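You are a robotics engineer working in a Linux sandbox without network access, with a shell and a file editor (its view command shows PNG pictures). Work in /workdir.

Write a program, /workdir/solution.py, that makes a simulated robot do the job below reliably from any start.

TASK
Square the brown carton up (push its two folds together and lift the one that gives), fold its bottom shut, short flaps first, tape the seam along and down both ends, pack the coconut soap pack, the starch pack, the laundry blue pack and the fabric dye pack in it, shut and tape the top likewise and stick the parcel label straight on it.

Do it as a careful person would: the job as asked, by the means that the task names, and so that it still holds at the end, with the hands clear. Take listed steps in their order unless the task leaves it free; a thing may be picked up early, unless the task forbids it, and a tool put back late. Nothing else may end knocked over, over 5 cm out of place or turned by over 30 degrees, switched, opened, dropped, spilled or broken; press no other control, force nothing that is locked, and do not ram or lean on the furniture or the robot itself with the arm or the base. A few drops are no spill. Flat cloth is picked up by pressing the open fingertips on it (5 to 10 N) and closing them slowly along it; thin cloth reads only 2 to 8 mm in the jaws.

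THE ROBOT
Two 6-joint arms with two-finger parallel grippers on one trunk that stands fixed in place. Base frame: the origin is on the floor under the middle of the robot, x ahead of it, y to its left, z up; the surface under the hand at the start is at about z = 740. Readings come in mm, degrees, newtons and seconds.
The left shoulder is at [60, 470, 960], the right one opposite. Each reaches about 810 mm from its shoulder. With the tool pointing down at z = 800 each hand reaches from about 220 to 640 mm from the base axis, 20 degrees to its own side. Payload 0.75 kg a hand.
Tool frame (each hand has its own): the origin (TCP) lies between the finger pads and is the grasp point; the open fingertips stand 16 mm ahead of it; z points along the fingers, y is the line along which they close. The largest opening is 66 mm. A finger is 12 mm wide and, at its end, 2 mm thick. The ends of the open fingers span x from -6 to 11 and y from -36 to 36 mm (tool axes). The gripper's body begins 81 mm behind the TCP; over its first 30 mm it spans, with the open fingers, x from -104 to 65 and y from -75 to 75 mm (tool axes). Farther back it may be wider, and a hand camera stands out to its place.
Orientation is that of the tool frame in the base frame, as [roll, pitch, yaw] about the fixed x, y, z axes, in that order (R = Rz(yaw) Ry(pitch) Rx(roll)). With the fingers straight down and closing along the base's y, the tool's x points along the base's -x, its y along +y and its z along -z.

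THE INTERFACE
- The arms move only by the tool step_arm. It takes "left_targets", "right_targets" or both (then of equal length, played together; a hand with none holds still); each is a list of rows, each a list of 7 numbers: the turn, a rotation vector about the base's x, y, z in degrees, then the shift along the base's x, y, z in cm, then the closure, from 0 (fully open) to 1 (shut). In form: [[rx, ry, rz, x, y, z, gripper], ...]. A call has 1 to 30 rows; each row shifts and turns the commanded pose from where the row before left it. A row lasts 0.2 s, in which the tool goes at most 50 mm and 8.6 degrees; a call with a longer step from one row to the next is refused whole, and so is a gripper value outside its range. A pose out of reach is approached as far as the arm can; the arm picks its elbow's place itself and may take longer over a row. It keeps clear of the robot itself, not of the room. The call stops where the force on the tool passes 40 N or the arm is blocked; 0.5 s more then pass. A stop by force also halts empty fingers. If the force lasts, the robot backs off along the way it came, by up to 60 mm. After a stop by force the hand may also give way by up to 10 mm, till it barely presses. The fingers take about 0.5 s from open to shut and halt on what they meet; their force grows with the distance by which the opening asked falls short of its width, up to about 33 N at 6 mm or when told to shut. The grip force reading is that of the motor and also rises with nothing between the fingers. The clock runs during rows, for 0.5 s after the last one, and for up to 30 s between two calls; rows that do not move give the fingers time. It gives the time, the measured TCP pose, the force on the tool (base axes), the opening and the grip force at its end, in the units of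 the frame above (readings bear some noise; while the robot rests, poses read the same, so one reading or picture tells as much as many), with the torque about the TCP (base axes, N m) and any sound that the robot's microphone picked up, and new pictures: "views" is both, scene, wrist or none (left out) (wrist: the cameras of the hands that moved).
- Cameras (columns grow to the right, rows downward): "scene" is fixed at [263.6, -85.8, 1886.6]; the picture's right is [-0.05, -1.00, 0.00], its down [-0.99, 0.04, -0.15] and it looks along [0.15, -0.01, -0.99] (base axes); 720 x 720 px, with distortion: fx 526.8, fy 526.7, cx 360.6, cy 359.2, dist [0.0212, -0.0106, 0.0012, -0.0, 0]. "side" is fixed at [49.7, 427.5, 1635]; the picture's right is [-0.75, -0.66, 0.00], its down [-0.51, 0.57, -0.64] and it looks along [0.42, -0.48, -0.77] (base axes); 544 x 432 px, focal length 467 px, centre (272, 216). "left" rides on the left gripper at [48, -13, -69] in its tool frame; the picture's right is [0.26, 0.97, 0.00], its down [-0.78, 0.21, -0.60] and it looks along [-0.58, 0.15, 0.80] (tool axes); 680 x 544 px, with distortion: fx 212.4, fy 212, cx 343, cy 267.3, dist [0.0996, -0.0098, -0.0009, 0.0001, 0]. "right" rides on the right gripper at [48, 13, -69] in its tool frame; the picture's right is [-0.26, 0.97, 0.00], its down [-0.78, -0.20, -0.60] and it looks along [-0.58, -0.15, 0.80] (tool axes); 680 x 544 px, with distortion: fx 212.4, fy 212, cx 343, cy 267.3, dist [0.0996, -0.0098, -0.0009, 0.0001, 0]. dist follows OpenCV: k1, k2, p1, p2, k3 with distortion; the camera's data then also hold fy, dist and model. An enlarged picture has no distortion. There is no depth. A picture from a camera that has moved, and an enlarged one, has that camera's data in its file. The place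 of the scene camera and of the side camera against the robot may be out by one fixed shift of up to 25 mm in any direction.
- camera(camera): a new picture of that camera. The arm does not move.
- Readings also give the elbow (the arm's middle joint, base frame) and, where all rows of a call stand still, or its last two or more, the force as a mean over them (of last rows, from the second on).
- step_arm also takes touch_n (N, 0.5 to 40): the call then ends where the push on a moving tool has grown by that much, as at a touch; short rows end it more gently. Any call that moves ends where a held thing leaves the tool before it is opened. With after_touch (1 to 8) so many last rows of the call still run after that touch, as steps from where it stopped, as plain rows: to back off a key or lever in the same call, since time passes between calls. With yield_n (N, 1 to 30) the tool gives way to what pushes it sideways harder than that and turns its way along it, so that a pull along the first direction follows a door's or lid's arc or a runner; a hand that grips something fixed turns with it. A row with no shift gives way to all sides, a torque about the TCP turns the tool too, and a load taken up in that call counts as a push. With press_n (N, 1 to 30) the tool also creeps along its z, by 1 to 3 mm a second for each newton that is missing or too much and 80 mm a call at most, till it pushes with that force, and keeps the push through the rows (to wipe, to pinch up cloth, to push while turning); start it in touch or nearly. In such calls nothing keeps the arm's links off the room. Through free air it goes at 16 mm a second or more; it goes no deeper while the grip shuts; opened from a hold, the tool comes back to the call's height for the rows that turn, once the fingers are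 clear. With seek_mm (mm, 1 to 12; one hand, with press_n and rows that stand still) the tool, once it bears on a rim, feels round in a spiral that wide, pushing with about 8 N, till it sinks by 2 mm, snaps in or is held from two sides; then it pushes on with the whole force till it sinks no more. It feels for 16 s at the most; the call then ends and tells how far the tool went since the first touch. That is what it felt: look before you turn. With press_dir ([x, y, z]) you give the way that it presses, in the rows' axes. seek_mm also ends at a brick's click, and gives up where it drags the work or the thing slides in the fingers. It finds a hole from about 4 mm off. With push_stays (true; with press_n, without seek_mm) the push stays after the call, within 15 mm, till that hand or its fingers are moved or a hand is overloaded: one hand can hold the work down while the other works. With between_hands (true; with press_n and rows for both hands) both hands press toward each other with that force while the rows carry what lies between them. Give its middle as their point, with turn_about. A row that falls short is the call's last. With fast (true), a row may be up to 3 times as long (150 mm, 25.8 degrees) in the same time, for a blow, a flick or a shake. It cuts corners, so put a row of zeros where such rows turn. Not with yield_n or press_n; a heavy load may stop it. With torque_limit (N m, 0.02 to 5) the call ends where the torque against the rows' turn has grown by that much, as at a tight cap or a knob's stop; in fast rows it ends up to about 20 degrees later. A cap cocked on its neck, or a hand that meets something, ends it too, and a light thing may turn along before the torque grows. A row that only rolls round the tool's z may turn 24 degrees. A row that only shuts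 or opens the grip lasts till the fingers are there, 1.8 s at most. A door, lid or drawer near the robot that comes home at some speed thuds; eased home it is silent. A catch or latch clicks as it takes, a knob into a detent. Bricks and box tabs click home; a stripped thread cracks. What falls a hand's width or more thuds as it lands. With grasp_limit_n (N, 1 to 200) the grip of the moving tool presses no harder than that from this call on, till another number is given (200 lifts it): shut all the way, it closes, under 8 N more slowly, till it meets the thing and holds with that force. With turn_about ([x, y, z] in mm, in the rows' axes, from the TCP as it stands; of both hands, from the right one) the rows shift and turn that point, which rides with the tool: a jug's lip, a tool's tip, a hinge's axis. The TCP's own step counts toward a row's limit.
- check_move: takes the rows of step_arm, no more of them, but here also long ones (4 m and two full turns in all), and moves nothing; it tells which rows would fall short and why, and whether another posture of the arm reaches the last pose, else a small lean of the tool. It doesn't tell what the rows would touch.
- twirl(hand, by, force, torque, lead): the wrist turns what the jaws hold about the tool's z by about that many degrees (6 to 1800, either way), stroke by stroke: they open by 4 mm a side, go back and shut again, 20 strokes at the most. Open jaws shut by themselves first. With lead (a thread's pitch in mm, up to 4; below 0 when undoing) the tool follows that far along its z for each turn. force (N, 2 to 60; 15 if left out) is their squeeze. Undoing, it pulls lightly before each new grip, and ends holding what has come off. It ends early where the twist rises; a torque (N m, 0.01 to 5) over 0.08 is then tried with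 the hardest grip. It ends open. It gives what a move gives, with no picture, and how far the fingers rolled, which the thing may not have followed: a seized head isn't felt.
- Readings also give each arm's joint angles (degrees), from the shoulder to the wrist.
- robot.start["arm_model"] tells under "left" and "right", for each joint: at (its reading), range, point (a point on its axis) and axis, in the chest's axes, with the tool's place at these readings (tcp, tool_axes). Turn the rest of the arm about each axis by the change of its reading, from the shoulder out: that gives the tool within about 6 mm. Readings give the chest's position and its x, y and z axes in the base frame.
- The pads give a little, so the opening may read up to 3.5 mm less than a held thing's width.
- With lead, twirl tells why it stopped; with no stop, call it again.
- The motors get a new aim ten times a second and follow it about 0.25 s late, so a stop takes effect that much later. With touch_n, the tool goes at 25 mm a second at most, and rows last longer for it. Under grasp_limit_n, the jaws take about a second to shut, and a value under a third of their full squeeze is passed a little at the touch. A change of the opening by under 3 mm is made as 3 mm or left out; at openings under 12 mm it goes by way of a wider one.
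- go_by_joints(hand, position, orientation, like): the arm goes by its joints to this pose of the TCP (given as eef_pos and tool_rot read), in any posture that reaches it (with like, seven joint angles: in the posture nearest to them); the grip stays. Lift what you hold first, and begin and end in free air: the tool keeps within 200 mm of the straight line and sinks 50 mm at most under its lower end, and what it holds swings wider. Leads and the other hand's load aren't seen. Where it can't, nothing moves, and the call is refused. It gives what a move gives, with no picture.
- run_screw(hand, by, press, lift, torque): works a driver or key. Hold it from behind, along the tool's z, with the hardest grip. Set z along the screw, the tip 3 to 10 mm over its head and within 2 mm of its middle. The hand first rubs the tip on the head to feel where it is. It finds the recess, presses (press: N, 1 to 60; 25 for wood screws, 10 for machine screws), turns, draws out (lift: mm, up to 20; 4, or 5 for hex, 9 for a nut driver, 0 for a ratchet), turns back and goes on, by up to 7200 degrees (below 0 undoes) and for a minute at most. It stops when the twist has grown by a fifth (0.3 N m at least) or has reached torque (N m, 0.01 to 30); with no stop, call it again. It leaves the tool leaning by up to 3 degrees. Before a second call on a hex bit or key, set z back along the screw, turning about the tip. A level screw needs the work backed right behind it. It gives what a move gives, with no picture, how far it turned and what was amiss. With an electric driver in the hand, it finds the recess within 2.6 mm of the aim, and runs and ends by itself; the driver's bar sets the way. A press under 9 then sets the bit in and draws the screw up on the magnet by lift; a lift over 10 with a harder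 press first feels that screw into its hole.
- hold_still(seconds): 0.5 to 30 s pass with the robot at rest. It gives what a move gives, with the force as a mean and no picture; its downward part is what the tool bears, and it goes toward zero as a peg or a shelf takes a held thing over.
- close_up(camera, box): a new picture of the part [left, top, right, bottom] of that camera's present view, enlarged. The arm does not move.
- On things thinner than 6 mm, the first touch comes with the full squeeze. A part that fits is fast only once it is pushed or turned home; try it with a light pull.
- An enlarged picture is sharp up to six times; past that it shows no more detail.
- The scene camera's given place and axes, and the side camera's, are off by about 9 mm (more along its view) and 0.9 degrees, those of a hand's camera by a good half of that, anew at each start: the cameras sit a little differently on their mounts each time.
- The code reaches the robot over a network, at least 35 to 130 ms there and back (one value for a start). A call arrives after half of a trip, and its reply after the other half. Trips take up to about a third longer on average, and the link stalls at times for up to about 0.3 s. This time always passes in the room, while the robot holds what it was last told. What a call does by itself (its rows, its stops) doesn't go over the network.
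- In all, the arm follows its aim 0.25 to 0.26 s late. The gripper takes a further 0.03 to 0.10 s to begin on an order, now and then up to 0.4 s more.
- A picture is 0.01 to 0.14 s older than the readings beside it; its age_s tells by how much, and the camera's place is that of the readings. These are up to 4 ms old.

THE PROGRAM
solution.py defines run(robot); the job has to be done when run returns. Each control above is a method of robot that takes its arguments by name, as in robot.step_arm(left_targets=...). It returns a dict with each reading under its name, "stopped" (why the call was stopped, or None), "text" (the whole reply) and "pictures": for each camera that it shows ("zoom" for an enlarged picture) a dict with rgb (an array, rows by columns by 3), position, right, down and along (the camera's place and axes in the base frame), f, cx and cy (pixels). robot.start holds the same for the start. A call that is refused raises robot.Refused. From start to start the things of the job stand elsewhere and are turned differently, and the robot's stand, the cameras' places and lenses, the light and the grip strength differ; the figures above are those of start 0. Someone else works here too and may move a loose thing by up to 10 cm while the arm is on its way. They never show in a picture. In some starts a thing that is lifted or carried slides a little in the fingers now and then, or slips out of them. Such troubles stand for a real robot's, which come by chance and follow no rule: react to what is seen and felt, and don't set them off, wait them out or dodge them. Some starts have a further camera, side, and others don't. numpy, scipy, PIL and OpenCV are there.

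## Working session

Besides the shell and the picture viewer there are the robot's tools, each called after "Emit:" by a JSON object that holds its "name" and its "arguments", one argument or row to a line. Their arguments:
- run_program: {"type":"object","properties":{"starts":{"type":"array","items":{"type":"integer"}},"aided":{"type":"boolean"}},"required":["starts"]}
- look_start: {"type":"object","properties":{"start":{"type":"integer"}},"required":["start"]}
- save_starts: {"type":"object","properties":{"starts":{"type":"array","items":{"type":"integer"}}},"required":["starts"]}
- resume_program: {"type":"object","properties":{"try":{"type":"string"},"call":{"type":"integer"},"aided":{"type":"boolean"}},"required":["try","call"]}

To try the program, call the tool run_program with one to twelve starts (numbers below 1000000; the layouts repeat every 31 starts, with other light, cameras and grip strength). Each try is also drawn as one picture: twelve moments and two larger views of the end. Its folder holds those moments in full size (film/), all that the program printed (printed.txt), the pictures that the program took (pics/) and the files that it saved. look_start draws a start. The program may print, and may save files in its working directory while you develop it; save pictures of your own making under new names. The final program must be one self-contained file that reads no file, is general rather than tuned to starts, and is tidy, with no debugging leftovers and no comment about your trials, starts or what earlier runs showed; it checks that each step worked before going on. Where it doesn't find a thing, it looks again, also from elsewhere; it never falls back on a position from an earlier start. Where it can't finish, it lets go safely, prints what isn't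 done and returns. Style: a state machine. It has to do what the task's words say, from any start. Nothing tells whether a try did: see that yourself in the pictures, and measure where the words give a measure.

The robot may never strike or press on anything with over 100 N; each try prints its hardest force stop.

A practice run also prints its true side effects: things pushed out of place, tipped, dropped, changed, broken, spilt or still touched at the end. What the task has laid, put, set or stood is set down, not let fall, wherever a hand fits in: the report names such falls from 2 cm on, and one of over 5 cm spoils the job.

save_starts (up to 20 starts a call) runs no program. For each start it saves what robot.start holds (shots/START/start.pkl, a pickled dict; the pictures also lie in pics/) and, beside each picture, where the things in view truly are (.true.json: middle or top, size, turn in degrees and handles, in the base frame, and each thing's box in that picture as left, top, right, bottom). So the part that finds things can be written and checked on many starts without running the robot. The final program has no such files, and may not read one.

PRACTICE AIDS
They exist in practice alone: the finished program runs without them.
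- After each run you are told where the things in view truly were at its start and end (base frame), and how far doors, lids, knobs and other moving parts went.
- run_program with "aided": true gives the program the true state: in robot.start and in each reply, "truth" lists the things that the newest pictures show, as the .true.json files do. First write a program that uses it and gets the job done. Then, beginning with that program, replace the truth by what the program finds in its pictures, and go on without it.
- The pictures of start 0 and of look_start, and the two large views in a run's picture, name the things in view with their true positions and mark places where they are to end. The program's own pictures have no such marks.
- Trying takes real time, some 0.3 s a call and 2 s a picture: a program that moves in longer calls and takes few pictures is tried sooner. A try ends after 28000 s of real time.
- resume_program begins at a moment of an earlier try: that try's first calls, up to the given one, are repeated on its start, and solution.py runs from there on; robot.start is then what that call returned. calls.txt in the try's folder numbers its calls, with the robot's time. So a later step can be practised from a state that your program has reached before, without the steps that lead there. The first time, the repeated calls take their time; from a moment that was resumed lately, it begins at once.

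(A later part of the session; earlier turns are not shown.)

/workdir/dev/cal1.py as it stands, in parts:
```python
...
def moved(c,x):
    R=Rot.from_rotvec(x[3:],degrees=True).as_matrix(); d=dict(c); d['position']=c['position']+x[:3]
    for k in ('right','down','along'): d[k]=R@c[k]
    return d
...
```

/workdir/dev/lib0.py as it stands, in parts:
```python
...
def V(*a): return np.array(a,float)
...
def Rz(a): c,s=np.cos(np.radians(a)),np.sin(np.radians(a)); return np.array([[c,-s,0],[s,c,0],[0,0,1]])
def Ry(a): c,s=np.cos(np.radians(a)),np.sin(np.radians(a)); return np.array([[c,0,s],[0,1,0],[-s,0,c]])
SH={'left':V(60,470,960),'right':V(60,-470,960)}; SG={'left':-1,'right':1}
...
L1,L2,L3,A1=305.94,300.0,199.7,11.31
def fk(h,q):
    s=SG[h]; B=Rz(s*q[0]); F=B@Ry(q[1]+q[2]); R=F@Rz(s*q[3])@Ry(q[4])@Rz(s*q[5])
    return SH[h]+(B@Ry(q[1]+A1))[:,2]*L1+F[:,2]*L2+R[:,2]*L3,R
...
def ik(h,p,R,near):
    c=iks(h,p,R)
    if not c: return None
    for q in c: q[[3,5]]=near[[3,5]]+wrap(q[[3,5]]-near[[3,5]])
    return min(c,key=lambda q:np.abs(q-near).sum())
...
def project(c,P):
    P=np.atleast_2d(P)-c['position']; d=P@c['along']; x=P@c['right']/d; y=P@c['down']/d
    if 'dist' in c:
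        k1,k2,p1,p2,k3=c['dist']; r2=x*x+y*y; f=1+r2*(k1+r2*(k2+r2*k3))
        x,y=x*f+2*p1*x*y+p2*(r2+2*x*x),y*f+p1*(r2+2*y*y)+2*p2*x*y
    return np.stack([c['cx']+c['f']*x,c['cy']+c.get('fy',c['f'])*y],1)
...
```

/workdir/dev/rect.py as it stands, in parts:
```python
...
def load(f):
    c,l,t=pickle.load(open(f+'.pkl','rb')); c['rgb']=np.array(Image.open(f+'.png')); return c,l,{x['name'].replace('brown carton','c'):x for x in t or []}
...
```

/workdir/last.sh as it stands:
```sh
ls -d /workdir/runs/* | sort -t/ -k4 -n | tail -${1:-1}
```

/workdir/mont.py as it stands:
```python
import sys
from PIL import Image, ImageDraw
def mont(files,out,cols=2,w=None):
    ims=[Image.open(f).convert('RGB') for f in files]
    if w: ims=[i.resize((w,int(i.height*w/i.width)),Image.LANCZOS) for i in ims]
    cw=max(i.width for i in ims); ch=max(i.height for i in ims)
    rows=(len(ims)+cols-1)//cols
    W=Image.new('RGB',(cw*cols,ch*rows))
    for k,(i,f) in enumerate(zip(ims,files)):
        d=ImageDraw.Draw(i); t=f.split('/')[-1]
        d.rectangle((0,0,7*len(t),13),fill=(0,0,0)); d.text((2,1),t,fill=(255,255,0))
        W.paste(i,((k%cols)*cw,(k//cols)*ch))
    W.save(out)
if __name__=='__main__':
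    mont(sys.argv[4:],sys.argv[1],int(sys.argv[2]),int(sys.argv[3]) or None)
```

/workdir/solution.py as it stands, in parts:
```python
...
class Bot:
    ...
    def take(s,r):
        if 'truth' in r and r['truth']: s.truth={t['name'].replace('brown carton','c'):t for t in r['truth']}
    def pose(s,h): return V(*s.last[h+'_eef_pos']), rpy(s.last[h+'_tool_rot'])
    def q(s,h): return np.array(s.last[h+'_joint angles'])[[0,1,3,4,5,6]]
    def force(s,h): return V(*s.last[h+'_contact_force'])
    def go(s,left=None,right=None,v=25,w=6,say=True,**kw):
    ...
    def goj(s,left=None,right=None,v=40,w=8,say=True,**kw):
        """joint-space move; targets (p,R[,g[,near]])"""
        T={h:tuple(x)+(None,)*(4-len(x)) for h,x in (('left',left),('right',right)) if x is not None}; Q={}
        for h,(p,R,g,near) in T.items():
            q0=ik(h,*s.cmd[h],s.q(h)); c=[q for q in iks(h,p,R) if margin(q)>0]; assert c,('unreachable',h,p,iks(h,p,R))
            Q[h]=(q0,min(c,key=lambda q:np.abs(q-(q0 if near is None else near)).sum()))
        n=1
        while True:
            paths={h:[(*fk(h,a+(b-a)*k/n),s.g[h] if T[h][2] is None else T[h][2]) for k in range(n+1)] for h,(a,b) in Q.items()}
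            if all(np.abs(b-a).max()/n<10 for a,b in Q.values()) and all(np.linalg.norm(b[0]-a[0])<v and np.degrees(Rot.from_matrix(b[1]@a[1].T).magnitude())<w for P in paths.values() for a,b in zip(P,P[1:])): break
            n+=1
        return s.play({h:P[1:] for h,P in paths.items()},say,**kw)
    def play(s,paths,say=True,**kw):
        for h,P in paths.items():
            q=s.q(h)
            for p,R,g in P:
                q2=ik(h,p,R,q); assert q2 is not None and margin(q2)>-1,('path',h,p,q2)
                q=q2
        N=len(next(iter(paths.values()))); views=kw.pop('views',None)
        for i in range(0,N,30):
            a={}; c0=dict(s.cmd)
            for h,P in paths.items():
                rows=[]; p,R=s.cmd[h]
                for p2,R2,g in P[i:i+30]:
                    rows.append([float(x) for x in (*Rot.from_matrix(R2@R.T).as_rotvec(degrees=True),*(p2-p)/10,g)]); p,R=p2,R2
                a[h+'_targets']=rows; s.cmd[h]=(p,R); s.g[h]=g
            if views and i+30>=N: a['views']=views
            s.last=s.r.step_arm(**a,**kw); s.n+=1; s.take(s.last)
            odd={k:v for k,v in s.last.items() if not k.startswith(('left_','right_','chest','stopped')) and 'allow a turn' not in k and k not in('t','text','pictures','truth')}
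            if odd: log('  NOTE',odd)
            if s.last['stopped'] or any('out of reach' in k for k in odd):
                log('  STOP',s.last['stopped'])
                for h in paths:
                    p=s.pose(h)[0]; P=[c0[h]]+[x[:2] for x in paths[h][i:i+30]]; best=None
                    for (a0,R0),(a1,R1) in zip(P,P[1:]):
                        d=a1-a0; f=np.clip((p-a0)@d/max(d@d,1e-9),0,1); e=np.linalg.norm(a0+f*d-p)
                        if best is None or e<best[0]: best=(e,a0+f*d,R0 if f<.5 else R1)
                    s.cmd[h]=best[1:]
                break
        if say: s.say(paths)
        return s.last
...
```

```bash
cd /workdir; cat > dev/cal4.py <<'E'
import sys,pickle; sys.path.insert(0,'dev')
from cal1 import *
def grav(h,q):
    s=SG[h]; B=Rz(s*q[0]); F=B@Ry(q[1]+q[2]); R=fk(h,q)[1]
    return np.sin(np.radians(q[1]+A1)),np.sin(np.radians(q[1]+q[2])),R[:,2]@B[:,0],s*np.cross(R[:,2],-Z)@F[:,2],np.cross(R[:,2],-Z)@(F@Rz(s*q[3]))[:,1]
out=pickle.load(open('v/cal.pkl','rb'))
def rv(x): return Rot.from_rotvec(x,degrees=True).as_matrix()
for (run,h),L in out.items():
    Q=[ik(h,p,R,q) for c,p,R,q,*_ in L]; G=[grav(h,q) for q in Q]
    t=load(f'runs/{run}/zoom')[2]['c']; O=V(*t['centre']); O[2]=752; B=Rz(t['yaw']); O=O+B[:,0]*75
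    D=pickle.load(open(f'runs/{run}/D.pkl','rb')); k0=1 if h=='left' else 18
    S=[np.sign(D[k0+k][h][2]-D[k0+k-1][h][2]) for k in range(16)]
    def errs(x):
        E=[]
        for (c,p,R,q,y,n,m,e,cov,obs),q,g,s in zip(L,Q,G,S):
            dq=x[:6]+V(0,x[12]*g[0]+x[13]*g[1]+x[14]*g[2],x[15]*g[1]+x[16]*g[2],x[17]*g[3],x[18]*g[4],0)+x[28:34]*q/90+x[34:40]*s
            p2,R2=fk(h,q+dq); Rb=rv(x[22:25]); p2=SH[h]+x[19:22]+Rb@(p2-SH[h]); R2=Rb@R2
            pc=p2+R2@(R.T@(c['position']-p)+x[6:9]); dR=R2@rv(x[9:12])@R.T
            d=moved(c,np.r_[pc-c['position'],Rot.from_matrix(dR).as_rotvec(degrees=True)])
            P,tg,nn=[a[::3] for a in obs]; P=O+(((P-O)@B)*[1+x[25]/100,1+x[26]/100,1])@B.T
            E.append(((project(d,P)-tg)*nn).sum(1)+x[27])
        return np.concatenate(E)
    r12=list(range(12))+[19,20,21]
    for nm,idx in (('noscale',r12),('shift',r12+[25,26,27]),('base',r12+[25,26,27,22,23]),('flex',r12+[25,26,27,*range(12,19)]),('gain',r12+[25,26,27,*range(28,34)]),('bl',r12+[25,26,27,*range(34,40)])):
        idx=list(idx); sd=np.r_[[3]*6,[4]*3,[.6]*3,[2]*7,[25]*3,[2]*3,[10]*3,[2]*12][idx]
        def full(z): x=np.zeros(40); x[idx]=z; return x
        r=least_squares(lambda z:np.r_[errs(full(z)),z/sd],np.zeros(len(idx)),loss='soft_l1')
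        E=errs(full(r.x)); print(run[4:],h[0],nm,'rms %.2f'%E.std(),r.x[12:].round(2))
        if nm in('shift',): print('      off',r.x[:6],'cam',r.x[6:12])
E
time python3 dev/cal4.py
```

```text
start0 l noscale rms 0.76 [ 6.57  1.77 -0.75]
start0 l shift rms 0.63 [ 4.85  4.07 -0.92  1.08  1.88 -0.14]
      off [ 0.74 -0.12 -0.33 -0.81  0.89  1.56] cam [ 2.75 -0.78 -5.86 -0.06 -0.41 -0.13]
start0 l base rms 0.56 [ 8.25  5.01  2.56  1.48  1.94 -0.16  0.08  0.78]
start0 l flex rms 0.62 [ 4.59  5.38  2.35  1.27  2.04 -0.17 -0.24  0.68 -0.2   0.16  0.31  0.2  -0.06]
start0 l gain rms 0.61 [ 4.46  5.23  2.07  1.24  2.01 -0.19  0.   -0.29 -0.13 -0.24 -0.22 -0.06]
start0 l bl rms 0.59 [ 6.21  5.34  1.21  1.23  1.95 -0.18  0.   -0.06 -0.   -0.04  0.01 -0.05]
start0 r noscale rms 0.65 [-7.25  1.85  0.88]
start0 r shift rms 0.45 [-8.46  1.43  0.32  0.99  1.23  0.  ]
      off [-0.92  0.23 -0.4   1.79 -1.38 -0.37] cam [-2.5  -2.07 -0.23 -0.44  0.14 -0.01]
start0 r base rms 0.44 [-8.78  1.54 -0.17  0.98  1.26 -0.   -0.04 -0.11]
start0 r flex rms 0.43 [-8.34  1.37  1.89  1.03  1.31 -0.05 -0.02  1.1  -0.12 -0.96  0.16  0.28  0.08]
start0 r gain rms 0.42 [-9.54  0.71  1.72  1.47  1.72 -0.01  0.05  0.36  0.54 -0.05  0.25 -0.06]
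start0 r bl rms 0.40 [-8.4   1.63  0.51  0.93  1.19  0.    0.    0.02  0.01 -0.04  0.02 -0.06]
start4 l noscale rms 0.90 [-13.52  -1.33   0.01]
start4 l shift rms 0.74 [-14.58   1.23  -0.88   0.95   1.6   -0.06]
      off [ 1.45  0.98 -1.46 -4.44 -2.69  1.37] cam [-2.45 -1.8   6.73  0.18  0.12 -0.  ]
start4 l base rms 0.66 [-11.37   2.23   3.52   1.74   2.2   -0.09   0.74   1.29]
start4 l flex rms 0.68 [-13.51   2.27   3.08   1.12   1.65  -0.09   0.05  -0.84  -0.55   0.33   0.74   0.61  -0.22]
start4 l gain rms 0.67 [-14.14   3.06   2.34   1.99   2.56  -0.1    0.61   0.61   0.58  -0.48   0.13  -0.03]
start4 l bl rms 0.71 [-14.87   1.38  -0.02   1.03   1.67  -0.09  -0.01   0.03   0.03  -0.01   0.02  -0.09]
start4 r noscale rms 0.85 [ 6.15  2.87 -0.42]
start4 r shift rms 0.75 [ 4.45  1.76  0.08  0.92  1.35 -0.03]
      off [-0.33  0.38 -0.41  0.21  2.49 -1.48] cam [-3.62 -0.62  5.57 -0.37 -0.31 -0.09]
start4 r base rms 0.71 [ 4.85  1.99  0.82  1.01  1.45 -0.05 -0.19  0.2 ]
start4 r flex rms 0.70 [ 5.1   2.52 -0.89  0.79  1.24 -0.03  0.24 -0.67  0.2   0.46 -0.12  0.07  0.06]
start4 r gain rms 0.62 [ 5.73  3.76 -1.09 -0.24  0.2  -0.05 -0.66 -0.71 -0.87 -0.27 -0.47 -0.05]
start4 r bl rms 0.74 [ 4.77  1.81  0.83  0.89  1.3  -0.05 -0.01 -0.02 -0.03 -0.03 -0.01 -0.08]
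start15 l noscale rms 0.82 [11.35  3.14  2.06]
start15 l shift rms 0.60 [ 9.3   6.28  2.04  1.41  1.89 -0.  ]
      off [-0.13  0.07 -0.28  1.43  2.52  0.66] cam [-0.95  0.72  1.92 -0.04 -0.25  0.  ]
start15 l base rms 0.59 [10.01  6.64  2.13  1.37  1.76  0.02 -0.25  0.08]
start15 l flex rms 0.60 [ 9.57  5.47 -0.38  1.35  1.82  0.01  0.17 -0.94  0.09  0.09 -0.15 -0.13 -0.03]
start15 l gain rms 0.58 [ 8.94  6.05  3.52  1.66  2.16 -0.08  0.16  0.04 -0.1  -0.15 -0.16 -0.18]
start15 l bl rms 0.56 [10.17  7.36  4.33  1.45  1.89 -0.06  0.01 -0.03  0.   -0.03 -0.03 -0.07]
start15 r noscale rms 0.61 [ 0.44  4.46 -0.73]
start15 r shift rms 0.47 [-1.    3.64 -1.36  0.61  0.99  0.17]
      off [ 0.65  0.07 -0.07 -2.56  0.3   2.55] cam [ 3.55  2.11 -6.86  0.4  -0.14  0.01]
start15 r base rms 0.45 [-0.06  3.91 -0.    0.84  1.23  0.05 -0.31  0.41]
start15 r flex rms 0.43 [-0.66  4.46  1.46  0.58  0.99  0.07  0.09 -1.44 -0.17  1.41  0.21  0.52  0.26]
start15 r gain rms 0.44 [ 0.06  4.88 -0.84  0.07  0.45  0.08 -0.27 -0.43 -0.6  -0.6  -0.55 -0.05]
start15 r bl rms 0.43 [-1.18  3.83 -1.31  0.64  1.    0.14 -0.   -0.   -0.   -0.04 -0.02 -0.02]
real	0m27.511s
user	0m53.718s
sys	0m0.070s
```

```bash
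cd /workdir
cat > dev/lib1.py <<'E'
import numpy as np, cv2, pickle, time, re
from PIL import Image
from scipy.spatial.transform import Rotation as Rot
np.set_printoptions(precision=1,suppress=True,linewidth=160)
def log(*a):
    with open('log.txt','a') as f: print(*a,file=f)
def V(*a): return np.array(a,float)
def unit(v): v=np.asarray(v,float); return v/np.linalg.norm(v)
def rv(x): return Rot.from_rotvec(x,degrees=True).as_matrix()
def rot(axis,deg): return rv(unit(axis)*deg)
def rpy(a): return Rot.from_euler('xyz',a,degrees=True).as_matrix()
def sin(a): return np.sin(np.radians(a))
def cos(a): return np.cos(np.radians(a))
def frame(z,y):
    z=unit(z); y=np.asarray(y,float); y=unit(y-z*(y@z)); return np.stack([np.cross(y,z),y,z],1)
DOWN=frame([0,0,-1],[0,1,0])
X,Y,Z=np.eye(3)
def Rz(a): c,s=cos(a),sin(a); return np.array([[c,-s,0],[s,c,0],[0,0,1]])
def Ry(a): c,s=cos(a),sin(a); return np.array([[c,0,s],[0,1,0],[-s,0,c]])
SH={'left':V(60,470,960),'right':V(60,-470,960)}; SG={'left':-1,'right':1}
LO=V(-175,-104,2,-175,-105,-175); HI=V(175,70,178,175,126,175)
L1,L2,L3,A1=305.94,300.0,199.7,11.31
FR=V(.2,1.1,.5,.22,.23,.28)
CAL={0:{'left':([0.74,-0.12,-0.33,-0.81,0.89,1.56],[4.85,4.07,-0.92]),'right':([-0.92,0.23,-0.4,1.79,-1.38,-0.37],[-8.46,1.43,0.32])},
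 4:{'left':([1.45,0.98,-1.46,-4.44,-2.69,1.37],[-14.58,1.23,-0.88]),'right':([-0.33,0.38,-0.41,0.21,2.49,-1.48],[4.45,1.76,0.08])},
 15:{'left':([-0.13,0.07,-0.28,1.43,2.52,0.66],[9.3,6.28,2.04]),'right':([0.65,0.07,-0.07,-2.56,0.3,2.55],[-1,3.64,-1.36])}}
def fk(h,q):
    s=SG[h]; B=Rz(s*q[0]); F=B@Ry(q[1]+q[2]); R=F@Rz(s*q[3])@Ry(q[4])@Rz(s*q[5])
    return SH[h]+(B@Ry(q[1]+A1))[:,2]*L1+F[:,2]*L2+R[:,2]*L3,R
def wrap(a): return (a+180)%360-180
def iks(h,p,R):
    s=SG[h]; w=p-R[:,2]*L3-SH[h]; d=np.linalg.norm(w)
    if d>L1+L2-1: return []
    q1=np.degrees(np.arctan2(w[1],w[0])); a=np.degrees(np.arctan2(np.hypot(w[0],w[1]),w[2]))
    b=np.degrees(np.arccos((L1*L1+d*d-L2*L2)/(2*L1*d))); e=np.degrees(np.arccos((d*d-L1*L1-L2*L2)/(2*L1*L2)))
    q2=a-b-A1; q3=e+A1; M=(Rz(q1)@Ry(q2+q3)).T@R
    q5=np.degrees(np.arccos(np.clip(M[2,2],-1,1))); q4=np.degrees(np.arctan2(M[1,2],M[0,2])); q6=np.degrees(np.arctan2(M[2,1],-M[2,0]))
    return [V(s*q1,q2,q3,s*q4,q5,s*q6),V(s*q1,q2,q3,wrap(s*q4+180),-q5,wrap(s*q6+180))]
def margin(q): return min((q-LO).min(),(HI-q).min())
def ik(h,p,R,near):
    c=iks(h,p,R)
    if not c: return None
    for q in c: q[[3,5]]=near[[3,5]]+wrap(q[[3,5]]-near[[3,5]])
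    return min(c,key=lambda q:np.abs(q-near).sum())
def sag(h,q):
    s=SG[h]; F=Rz(s*q[0])@Ry(q[1]+q[2]); t=np.cross(fk(h,q)[1][:,2],-Z); f=sin(q[1]+q[2])
    return V(0,1.2*sin(q[1]+A1)+.55*f,.4*f,.55*s*t@F[:,2],.15*t@(F@Rz(s*q[3]))[:,1],0)
def ang(A,B): return np.degrees(Rot.from_matrix(A@B.T).magnitude())
class Arm:
    def __init__(s,h,cal):
        s.h=h; s.off=V(*cal[0]); s.base=V(*cal[1]); s.side=np.zeros(6); s.trim=np.zeros(6); s.g=0.
    def true(s,q): p,R=fk(s.h,q+s.off); return p+s.base,R
    def solve(s,p,R,near):
        q=ik(s.h,p-s.base,R,near+s.off); return None if q is None else q-s.off
    def sync(s,cmd,q): s.cmd=cmd; s.aim=q.copy(); s.trim=np.zeros(6); s.side=np.clip((ik(s.h,*cmd,q)+sag(s.h,q)-q)/FR,-1,1); s.trim=ik(s.h,*cmd,q)+sag(s.h,q)-q-s.side*FR
class Bot:
    def __init__(s,robot,start=0,state=None):
        s.r=robot; s.last=robot.start; s.n=0; s.truth={}; s.take(robot.start); s.A={h:Arm(h,CAL[start][h]) for h in SH}; s.states={}
        if state:
            s.n=state[0]
            for h in SH: s.A[h].__dict__.update(state[1][h])
            return
        for h,a in s.A.items():
            p=V(350,-450*SG[h],1080)
            s.last=robot.go_by_joints(hand=h,position=list(p),orientation=[180,0,180]); s.n+=1; a.sync((p,DOWN),s.q(h)); a.trim*=0
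    def take(s,r):
        if r.get('truth'): s.truth={t['name'].replace('brown carton','c'):t for t in r['truth']}
    def mark(s):
        s.states[s.n]=(s.n,{h:pickle.loads(pickle.dumps(a.__dict__)) for h,a in s.A.items()}); pickle.dump(s.states,open('states.pkl','wb'))
    def read(s,h): return V(*s.last[h+'_eef_pos']), rpy(s.last[h+'_tool_rot'])
    def q(s,h):
        q=np.array(s.last[h+'_joint angles'])[[0,1,3,4,5,6]]; return q
    def pose(s,h): return s.A[h].true(s.q(h))
    def aim(s,h): return s.A[h].true(s.A[h].aim)
    def force(s,h): return V(*s.last[h+'_contact_force'])
    def go(s,left=None,right=None,v=25,w=6,**kw):
        W={h:([x] if isinstance(x,tuple) else list(x)) for h,x in (('left',left),('right',right)) if x is not None}
        W={h:[tuple(q)+(None,)*(3-len(q)) for q in x] for h,x in W.items()}
        m=max(len(x) for x in W.values()); counts=np.ones(m,int); full={}
        for h in W:
            W[h]+=[(None,None,None)]*(m-len(W[h])); p,R=s.aim(h); g=s.A[h].g; full[h]=[(p,R,g)]
            for i,(p2,R2,g2) in enumerate(W[h]):
                p2=p if p2 is None else np.asarray(p2,float); R2=R if R2 is None else R2; g=g if g2 is None else g2
                counts[i]=max(counts[i],np.ceil(np.linalg.norm(p2-p)/v-1e-6),np.ceil(ang(R2,R)/w-1e-6))
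                p,R=p2,R2; full[h].append((p,R,g))
        paths={}
        for h in W:
            paths[h]=[]; q=s.A[h].aim
            for (p,R,_),(p2,R2,g),n in zip(full[h],full[h][1:],counts):
                r=Rot.from_matrix(R2@R.T).as_rotvec(degrees=True)
                for k in range(1,n+1):
                    q=s.A[h].solve(p+(p2-p)*k/n,rv(r*k/n)@R,q); assert q is not None and margin(q)>0,('path',h,p2,q)
                    paths[h].append((q,g))
        return s.play(paths,**kw)
    def goj(s,left=None,right=None,v=35,w=7,**kw):
        T={h:tuple(x)+(None,)*(4-len(x)) for h,x in (('left',left),('right',right)) if x is not None}; Q={}
        for h,(p,R,g,near) in T.items():
            a=s.A[h]; c=[q-a.off for q in iks(h,p-a.base,R)]; assert any(margin(q)>0 for q in c),('unreachable',h,p,c)
            Q[h]=(a.aim,min([q for q in c if margin(q)>0],key=lambda q:np.abs(q-(a.aim if near is None else near)).sum()))
        n=int(max(np.abs(b-a).max() for a,b in Q.values())/10)+1
        while True:
            P={h:[fk(h,a+(b-a)*k/n) for k in range(n+1)] for h,(a,b) in Q.items()}
            if all(np.linalg.norm(b[0]-a[0])<v and ang(b[1],a[1])<w for p in P.values() for a,b in zip(p,p[1:])): break
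            n+=1
        return s.play({h:[(a+(b-a)*k/n,s.A[h].g if T[h][2] is None else T[h][2]) for k in range(1,n+1)] for h,(a,b) in Q.items()},**kw)
    def settle(s,*hs,tol=1.2,n=3):
        for i in range(n):
            todo=[h for h in hs if np.linalg.norm(s.pose(h)[0]-s.aim(h)[0])>tol]
            if not todo: break
            for h in todo:
                a=s.A[h]; e=a.aim-s.q(h); big=np.abs(e)>.1; same=np.sign(e)==np.sign(a.side)
                a.trim+=e*big*np.where(same,1,.7); a.side=np.where(big,np.sign(e),a.side)
            s.play({h:[(s.A[h].aim,s.A[h].g)] for h in todo})
    def play(s,paths,say=True,**kw):
        rows={h:[] for h in paths}; hist={}
        for h,P in paths.items():
            a=s.A[h]; side=a.side; aim=a.aim; hist[h]=[(a.cmd,aim,side,a.g)]
            for q,g in P:
                side=np.clip(side+(q-aim)/.15,-1,1); aim=q
                hist[h].append((fk(h,np.clip(q-sag(h,q)+FR*side+a.trim,LO,HI)),q,side,g))
        N=len(P); H={h:[hist[h][0]] for h in paths}
        for k in range(1,N+1):
            m=max(int(max(np.linalg.norm(x[k][0][0]-x[k-1][0][0])/49,ang(x[k][0][1],x[k-1][0][1])/8.5))+1 for x in hist.values())
            for h,x in hist.items():
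                (p,R),(p2,R2)=x[k-1][0],x[k][0]; r=Rot.from_matrix(R2@R.T).as_rotvec(degrees=True)
                for j in range(1,m+1):
                    rows[h].append([float(y) for y in (*r/m,*(p2-p)/10/m,x[k][3])]); H[h].append(((p+(p2-p)*j/m,rv(r*j/m)@R),x[k-1][1]+(x[k][1]-x[k-1][1])*j/m,*x[k][2:]))
        N=len(rows[h]); views=kw.pop('views',None)
        for i in range(0,N,30):
            a={h+'_targets':rows[h][i:i+30] for h in paths}
            if views and i+30>=N: a['views']=views
            s.last=s.r.step_arm(**a,**kw); s.n+=1; s.take(s.last)
            for h in paths: a=s.A[h]; a.cmd,a.aim,a.side,a.g=H[h][min(i+30,N)]
            odd={k:v for k,v in s.last.items() if not k.startswith(('left_','right_','chest','stopped','stops so')) and 'allow a turn' not in k and k not in('t','text','pictures','truth')}
            if odd: log('  NOTE',odd)
            st=s.last['stopped']
            if st or any('out of reach' in k for k in odd):
                log('  STOP',st)
                for h in paths:
                    a=s.A[h]; p=s.read(h)[0]
                    if st and 'now the measured' in st: a.cmd=s.read(h); a.aim=s.q(h); a.side=np.zeros(6); continue
                    best=None; P=H[h][i:i+31]
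                    for x,y in zip(P,P[1:]):
                        a0=x[0][0]; d=y[0][0]-a0; f=np.clip((p-a0)@d/max(d@d,1e-9),0,1); e=np.linalg.norm(a0+f*d-p)
                        if best is None or e<best[0]: best=(e,(a0+f*d,x[0][1] if f<.5 else y[0][1]),x[1]+f*(y[1]-x[1]),y[2])
                    a.cmd,a.aim,a.side=best[1:]
                break
        if say: s.say(paths)
        s.mark()
        return s.last
    def say(s,hs=('left','right')):
        for h in hs:
            p,R=s.pose(h); p2,R2=s.aim(h)
            log(f"#{s.n} t{s.last['t']:.0f} {h[0]} p{p.round().astype(int)} e{p-p2} er{ang(R,R2):.1f} F{s.force(h).round().astype(int)} g{s.last[h+'_grip_width']} q{s.q(h).round().astype(int)}")
    def wait(s,t): s.last=s.r.hold_still(seconds=t); s.n+=1; s.take(s.last); s.mark()
    def pic(s,cam,name=None,box=None):
        r=s.r.camera(camera=cam) if box is None else s.r.close_up(camera=cam,box=[int(x) for x in box]); s.n+=1; s.mark()
        p=r['pictures'][cam if box is None else 'zoom']; s.take(r)
        if name:
            name=f'p{s.n:03d}_{name}'
            Image.fromarray(p['rgb']).save(name+'.png'); pickle.dump(({k:v for k,v in p.items() if k!='rgb'},{k:v for k,v in s.last.items() if k!='pictures'},r.get('truth')),open(name+'.pkl','wb'))
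        return p
    def tell(s,*names):
        t=s.truth
        log('   TRUTH',' '.join(f"{k[2:].replace(' bottom','B').replace(' top','T').replace(' flap','').replace(' wall','W')}={v['now']:.0f}" for k,v in sorted(t.items()) if 'now' in v),*[(n,[int(x) for x in t[n]['centre']],t[n].get('yaw'),t[n].get('tilt')) for n in ('c',)+names if n in t])
def project(c,P):
    P=np.atleast_2d(P)-c['position']; d=P@c['along']; x=P@c['right']/d; y=P@c['down']/d
    if 'dist' in c:
        k1,k2,p1,p2,k3=c['dist']; r2=x*x+y*y; f=1+r2*(k1+r2*(k2+r2*k3))
        x,y=x*f+2*p1*x*y+p2*(r2+2*x*x),y*f+p1*(r2+2*y*y)+2*p2*x*y
    return np.stack([c['cx']+c['f']*x,c['cy']+c.get('fy',c['f'])*y],1)
def boxat(c,P,half):
    u,v=project(c,P)[0]; H,W=c['rgb'].shape[:2]; hv=half*H/W
    u=np.clip(u,half,W-half); v=np.clip(v,hv,H-hv)
    return [u-half,v-hv,u+half,v+hv]
def tip(p,R,g=None,y=0): return (p-R[:,2]*16-R[:,1]*y,R,g)
SIDE0={'position':V(49.7,427.5,1635.0),'right':V(-0.7482,-0.6634,0.0),'down':V(-0.5094,0.5745,-0.6407),'along':V(0.425,-0.4794,-0.7678),'f':466.8,'cx':272.0,'cy':216.0,'rgb':np.zeros((432,544,1))}
SCENE0={'position':V(263.6,-85.8,1886.6),'right':V(-0.0453,-0.999,0.0),'down':V(-0.9874,0.0448,-0.1515),'along':V(0.1513,-0.0069,-0.9885),'f':526.8,'cx':360.6,'cy':359.2,'rgb':np.zeros((720,720,1))}
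STATE=None
E
cat > mk.py <<'E'
"""mk.py exp.py [run call]: builds solution.py from lib + experiment (+ saved arm state for a resume)"""
import sys,pickle,base64,glob
src=open('dev/lib1.py').read()
if len(sys.argv)>2:
    st=pickle.load(open(glob.glob(f'runs/{sys.argv[2]}*/states.pkl')[0],'rb'))[int(sys.argv[3])]
    src+=f"import base64\nSTATE=pickle.loads(base64.b64decode({base64.b64encode(pickle.dumps(st))!r}))\n"
open('solution.py','w').write(src+open(sys.argv[1]).read())
E
cat > dev/e6.py <<'E'
def run(robot):
    c={t['name']:t for t in robot.start['truth']}['brown carton']
    b=Bot(robot); C=V(*c['centre']); C[2]=740; u=Rz(c['yaw'])@X; w=np.cross(Z,u)
    P=lambda a,z,s=0: C+u*a+Z*z+w*s
    def look(n): b.pic('side',n,boxat(SIDE0,P(60,60),130)); b.tell()
    tl=lambda a: frame(-Z*cos(a)+u*sin(a),-u)
    RL=tl(28); RR=tl(-28)
    b.goj(left=tip(P(-118,100),RL,1.0),right=tip(P(275,100),RR,1.0))
    b.go(left=tip(P(-118,15),RL),right=tip(P(275,15),RR),v=15); b.settle('left','right')
    b.go(left=tip(P(-118,-2),RL),right=tip(P(275,3),RR),v=5); b.settle('right')
    b.go(right=tip(P(256,3),RR),v=5); look('a')
    b.go(right=tip(P(246,3),RR),v=5); look('b')
    for a in (10,30,60,90,110):
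        b.go(right=tip(P(100+135*cos(a),135*sin(a)-10),RR),v=10); look(f's{a:03d}')
    b.go(left=tip(P(-160,30),RL),right=tip(P(200,130),RR),v=10); look('t0')
    b.wait(5); look('t1')
E
python3 mk.py dev/e6.py
```

```text
(no output)
```

Emit:
{"name": "run_program", "arguments": {
  "starts": [0],
  "aided": true
}}

```text
start 0: the program ran to its end; ended at 34 s after 29 calls; force stops 1, the hardest at 42 N; side effects: carton right is still touched; picture: runs/009_start0/film.png
truly, at the start (base frame, mm): brown carton middle [407.0, -59.0, 742.0], turned -99.0 degrees; coconut soap pack middle [347.0, 238.0, 762.0], turned 37.0 degrees; brown carton inside top [363.0, -53.0, 818.0], turned -99.0 degrees; starch pack middle [400.0, 168.0, 761.0], turned 37.0 degrees; laundry blue pack middle [449.0, 315.0, 759.0], turned 37.0 degrees; fabric dye pack middle [502.0, 245.0, 758.0], turned 37.0 degrees; parcel label middle [483.0, -575.0, 815.0], turned -115.0 degrees; goods tray middle [425.0, 241.0, 745.0], turned -53.0 degrees; brown carton back bottom flap middle [296.0, -194.0, 751.0], turned to 0.0 degrees (shut 90.0, open 0.0); brown carton back wall middle [384.0, -208.0, 751.0], turned to 178.0 degrees (shut 90.0, open 0.0); brown carton front bottom flap middle [319.0, -46.0, 742.0], turned to 0.0 degrees (shut 90.0, open 0.0); brown carton left bottom flap middle [328.0, -12.0, 748.0], turned to 0.0 degrees (shut 90.0, open 0.0); brown carton left wall middle [412.0, -25.0, 748.0], turned to 2.0 degrees (shut 90.0, open 0.0); brown carton back top flap middle [472.0, -221.0, 751.0], turned to 0.0 degrees (shut 90.0, open 0.0); brown carton front top flap middle [495.0, -73.0, 742.0], turned to 0.0 degrees (shut 90.0, open 0.0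); brown carton left top flap middle [496.0, -38.0, 748.0], turned to 0.0 degrees (shut 90.0, open 0.0)
truly, at the end (base frame, mm): brown carton middle [401.0, -139.0, 753.0], turned -100.0 degrees; coconut soap pack middle [347.0, 238.0, 762.0], turned 37.0 degrees; brown carton inside top [358.0, -124.0, 829.0], turned -100.0 degrees; starch pack middle [400.0, 168.0, 761.0], turned 37.0 degrees; laundry blue pack middle [449.0, 315.0, 759.0], turned 37.0 degrees; fabric dye pack middle [502.0, 245.0, 758.0], turned 37.0 degrees; parcel label middle [483.0, -575.0, 815.0], turned -115.0 degrees; brown carton right wall middle [381.0, -254.0, 840.0], turned to 79.9 degrees (shut 90.0, open 0.0); brown carton right bottom flap middle [297.0, -239.0, 840.0], turned to -0.0 degrees (shut 90.0, open 0.0); brown carton right top flap middle [464.0, -268.0, 840.0], turned to -0.0 degrees (shut 90.0, open 0.0); brown carton back wall middle [399.0, -149.0, 906.0], turned to 100.1 degrees (shut 90.0, open 0.0); goods tray middle [425.0, 241.0, 745.0], turned -53.0 degrees; brown carton back bottom flap middle [311.0, -134.0, 906.0], turned to 0.0 degrees (shut 90.0, open 0.0); brown carton back top flap middle [486.0, -165.0, 906.0], turned to 0.0 degrees (shut 90.0, open 0.0); brown carton left wall middle [419.0, -34.0, 819.0], turned to 79.9 degrees (shut 90.0, open 0.0); brown carton left top flap middle [503.0, -49.0, 819.0], turned to 0.0 degrees (shut 90.0, open 0.0)
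truly, parts that move: brown carton back bottom flap turns from 90 (shut) to 0 (open) degrees: 0 at the start, 0 to 0 on the way, 0 at the end; brown carton back wall turns from 90 (shut) to 0 (open) degrees: 178 at the start, 90.7 to 178 on the way, 100.1 at the end; brown carton front bottom flap turns from 90 (shut) to 0 (open) degrees: 0 at the start, 0 to 0.6 on the way, 0.6 at the end; brown carton left bottom flap turns from 90 (shut) to 0 (open) degrees: 0 at the start, 0 to 0 on the way, 0 at the end; brown carton left wall turns from 90 (shut) to 0 (open) degrees: 2 at the start, 2 to 89.3 on the way, 79.9 at the end; brown carton back top flap turns from 90 (shut) to 0 (open) degrees: 0 at the start, 0 to 0 on the way, 0 at the end; brown carton front top flap turns from 90 (shut) to 0 (open) degrees: 0 at the start, 0 to 0.1 on the way, 0.1 at the end; brown carton left top flap turns from 90 (shut) to 0 (open) degrees: 0 at the start, 0 to 0 on the way, 0 at the end
```

```bash
cd /workdir; cat > show.sh <<'E'
R=$(/workdir/last.sh); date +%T; echo $R; cat $R/log.txt; python3 /workdir/mont.py /workdir/v/a.png ${1:-4} ${2:-400} $R/p[0-9]*.png
E
chmod +x show.sh; ./show.sh 3
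```

```text
15:51:05
/workdir/runs/009_start0
#3 t7 l p[427  64 855] e[ 0.4 -1.2  1. ] er0.2 F[-9  8  2] g0.0 q[39 36 81 31 51 13]
#3 t7 r p[ 362 -338  852] e[-1.1 -0.3 -1.7] er0.6 F[2 0 4] g0.0 q[  8   7 131  40  44 -15]
#4 t8 l p[425  65 767] e[-2.1 -0.2 -2. ] er0.5 F[-6  6  4] g0.0 q[40 45 83 37 42  5]
#4 t8 r p[ 360 -338  767] e[-2.8  0.3 -1.7] er0.6 F[ 0 -1  3] g0.0 q[  8  22 133  58  33 -37]
#5 t9 l p[428  66 767] e[ 1.7  1.  -1.9] er0.4 F[ 7 -6 -6] g0.0 q[39 45 83 38 42  4]
#5 t9 r p[ 365 -337  772] e[2.6 0.6 3.1] er0.7 F[-1 -1 -6] g0.0 q[  8  21 132  58  33 -36]
#6 t10 l p[427  64 769] e[ 0.4 -0.6  0.1] er0.3 F[10 -7 -7] g0.0 q[39 45 83 37 42  5]
#6 t10 r p[ 360 -337  766] e[-3.2  1.2 -3.1] er0.8 F[0 0 2] g0.0 q[  8  22 133  58  33 -37]
#7 t11 r p[ 362 -338  769] e[-0.8  0.3  0.2] er0.2 F[ 8  1 -7] g0.0 q[  8  22 133  58  33 -37]
#8 t12 l p[429  62 756] e[ 2.  -3.4  4.3] er1.0 F[-8  6  4] g0.0 q[40 47 82 38 40  3]
#8 t12 r p[ 361 -339  756] e[-1.8 -0.6 -1.5] er0.5 F[-7 -2  6] g0.0 q[  8  24 132  60  32 -40]
#9 t13 r p[ 364 -336  759] e[0.8 1.6 2.1] er0.5 F[ 0 -1 -6] g0.0 q[  8  24 132  61  32 -41]
#10 t14 r p[ 364 -338  756] e[ 1.1 -0.  -1.3] er0.4 F[-2 -1  5] g0.0 q[  8  24 132  62  31 -41]
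#11 t15 r p[ 362 -337  759] e[-0.4  0.7  1.5] er0.3 F[ 0  1 -8] g0.0 q[  8  24 132  60  32 -40]
#12 t16 r p[ 366 -321  756] e[ 0.7 -2.2 -0.7] er0.3 F[-9 -6  6] g0.0 q[ 11  25 131  62  31 -38]
   TRUTH backB=0 backT=0 backW=178 frontB=0 frontT=0 leftB=0 leftT=0 leftW=2 ('c', [407, -57, 742], -99.0, 0)
#14 t17 r p[ 370 -316  756] e[ 2.8 -6.4 -0.9] er0.8 F[-11 -12   9] g0.0 q[ 12  25 130  62  30 -36]
   TRUTH backB=0 backT=0 backW=178 frontB=0 frontT=0 leftB=0 leftT=0 leftW=2 ('c', [412, -52, 742], -99.0, 0)
#16 t19 r p[ 372 -310  763] e[  2.3 -13.4  -4.3] er1.3 F[ -6 -19  -9] g0.0 q[ 14  24 129  58  30 -30]
   TRUTH backB=0 backT=0 backW=178 frontB=0 frontT=0 leftB=0 leftT=0 leftW=2 ('c', [415, -47, 744], -99.0, 1)
#18 t20 r p[ 378 -298  812] e[  6.4 -16.9   0. ] er1.5 F[ -7 -23  -3] g0.0 q[ 16  16 128  47  34 -16]
   TRUTH backB=0 backT=0 backW=156 frontB=1 frontT=0 leftB=0 leftT=0 leftW=24 rightB=-0 ('c', [418, -45, 742], -99.0, 0)
#20 t22 r p[ 385 -235  873] e[ 5.3 -2.8 12.2] er1.5 F[-5 -8  0] g0.0 q[ 25  11 120  37  40   5]
   TRUTH backB=0 backT=0 backW=119 frontB=1 frontT=0 leftB=0 leftT=0 leftW=61 rightB=-0 ('c', [418, -44, 743], -99.0, 0)
#22 t25 r p[ 396 -187  873] e[  6.2 -21.9  -6.4] er2.2 F[-17 -32   6] g0.0 q[ 32  16 110  29  42  19]
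   TRUTH backB=0 backT=0 backW=92 frontT=0 leftB=0 leftT=0 leftW=88 rightB=-0 rightT=-0 ('c', [419, -64, 742], -99.0, 0)
  STOP stopped in row 3 (right hand): the force on the tool passed its limit at 42 N (the readings are from after the stop); the commanded pose is now the measured one
#24 t26 r p[ 401 -182  873] e[0. 0. 0.] er0.0 F[9 4 4] g0.0 q[ 32  17 109  28  42  20]
   TRUTH backB=0 backT=0 backW=91 leftB=0 leftT=0 leftW=89 rightB=-0 rightT=-0 rightW=89 ('c', [425, -63, 742], -99.0, 0)
#26 t28 l p[451 122 790] e[18.3 15.2  5.8] er2.6 F[11 -7 -8] g0.0 q[32 40 89 37 43  0]
#26 t28 r p[ 376 -264  895] e[ 1.4 -0.  10.8] er1.5 F[10  5 -4] g0.0 q[ 20   5 123  36  44   3]
   TRUTH backB=0 backT=0 backW=100 leftB=0 leftT=0 leftW=80 rightB=-0 rightT=-0 ('c', [402, -138, 753], -100.0, 6)
   TRUTH backB=0 backT=0 backW=100 leftB=0 leftT=0 leftW=80 rightB=-0 rightT=-0 ('c', [401, -139, 753], -100.0, 6)
```

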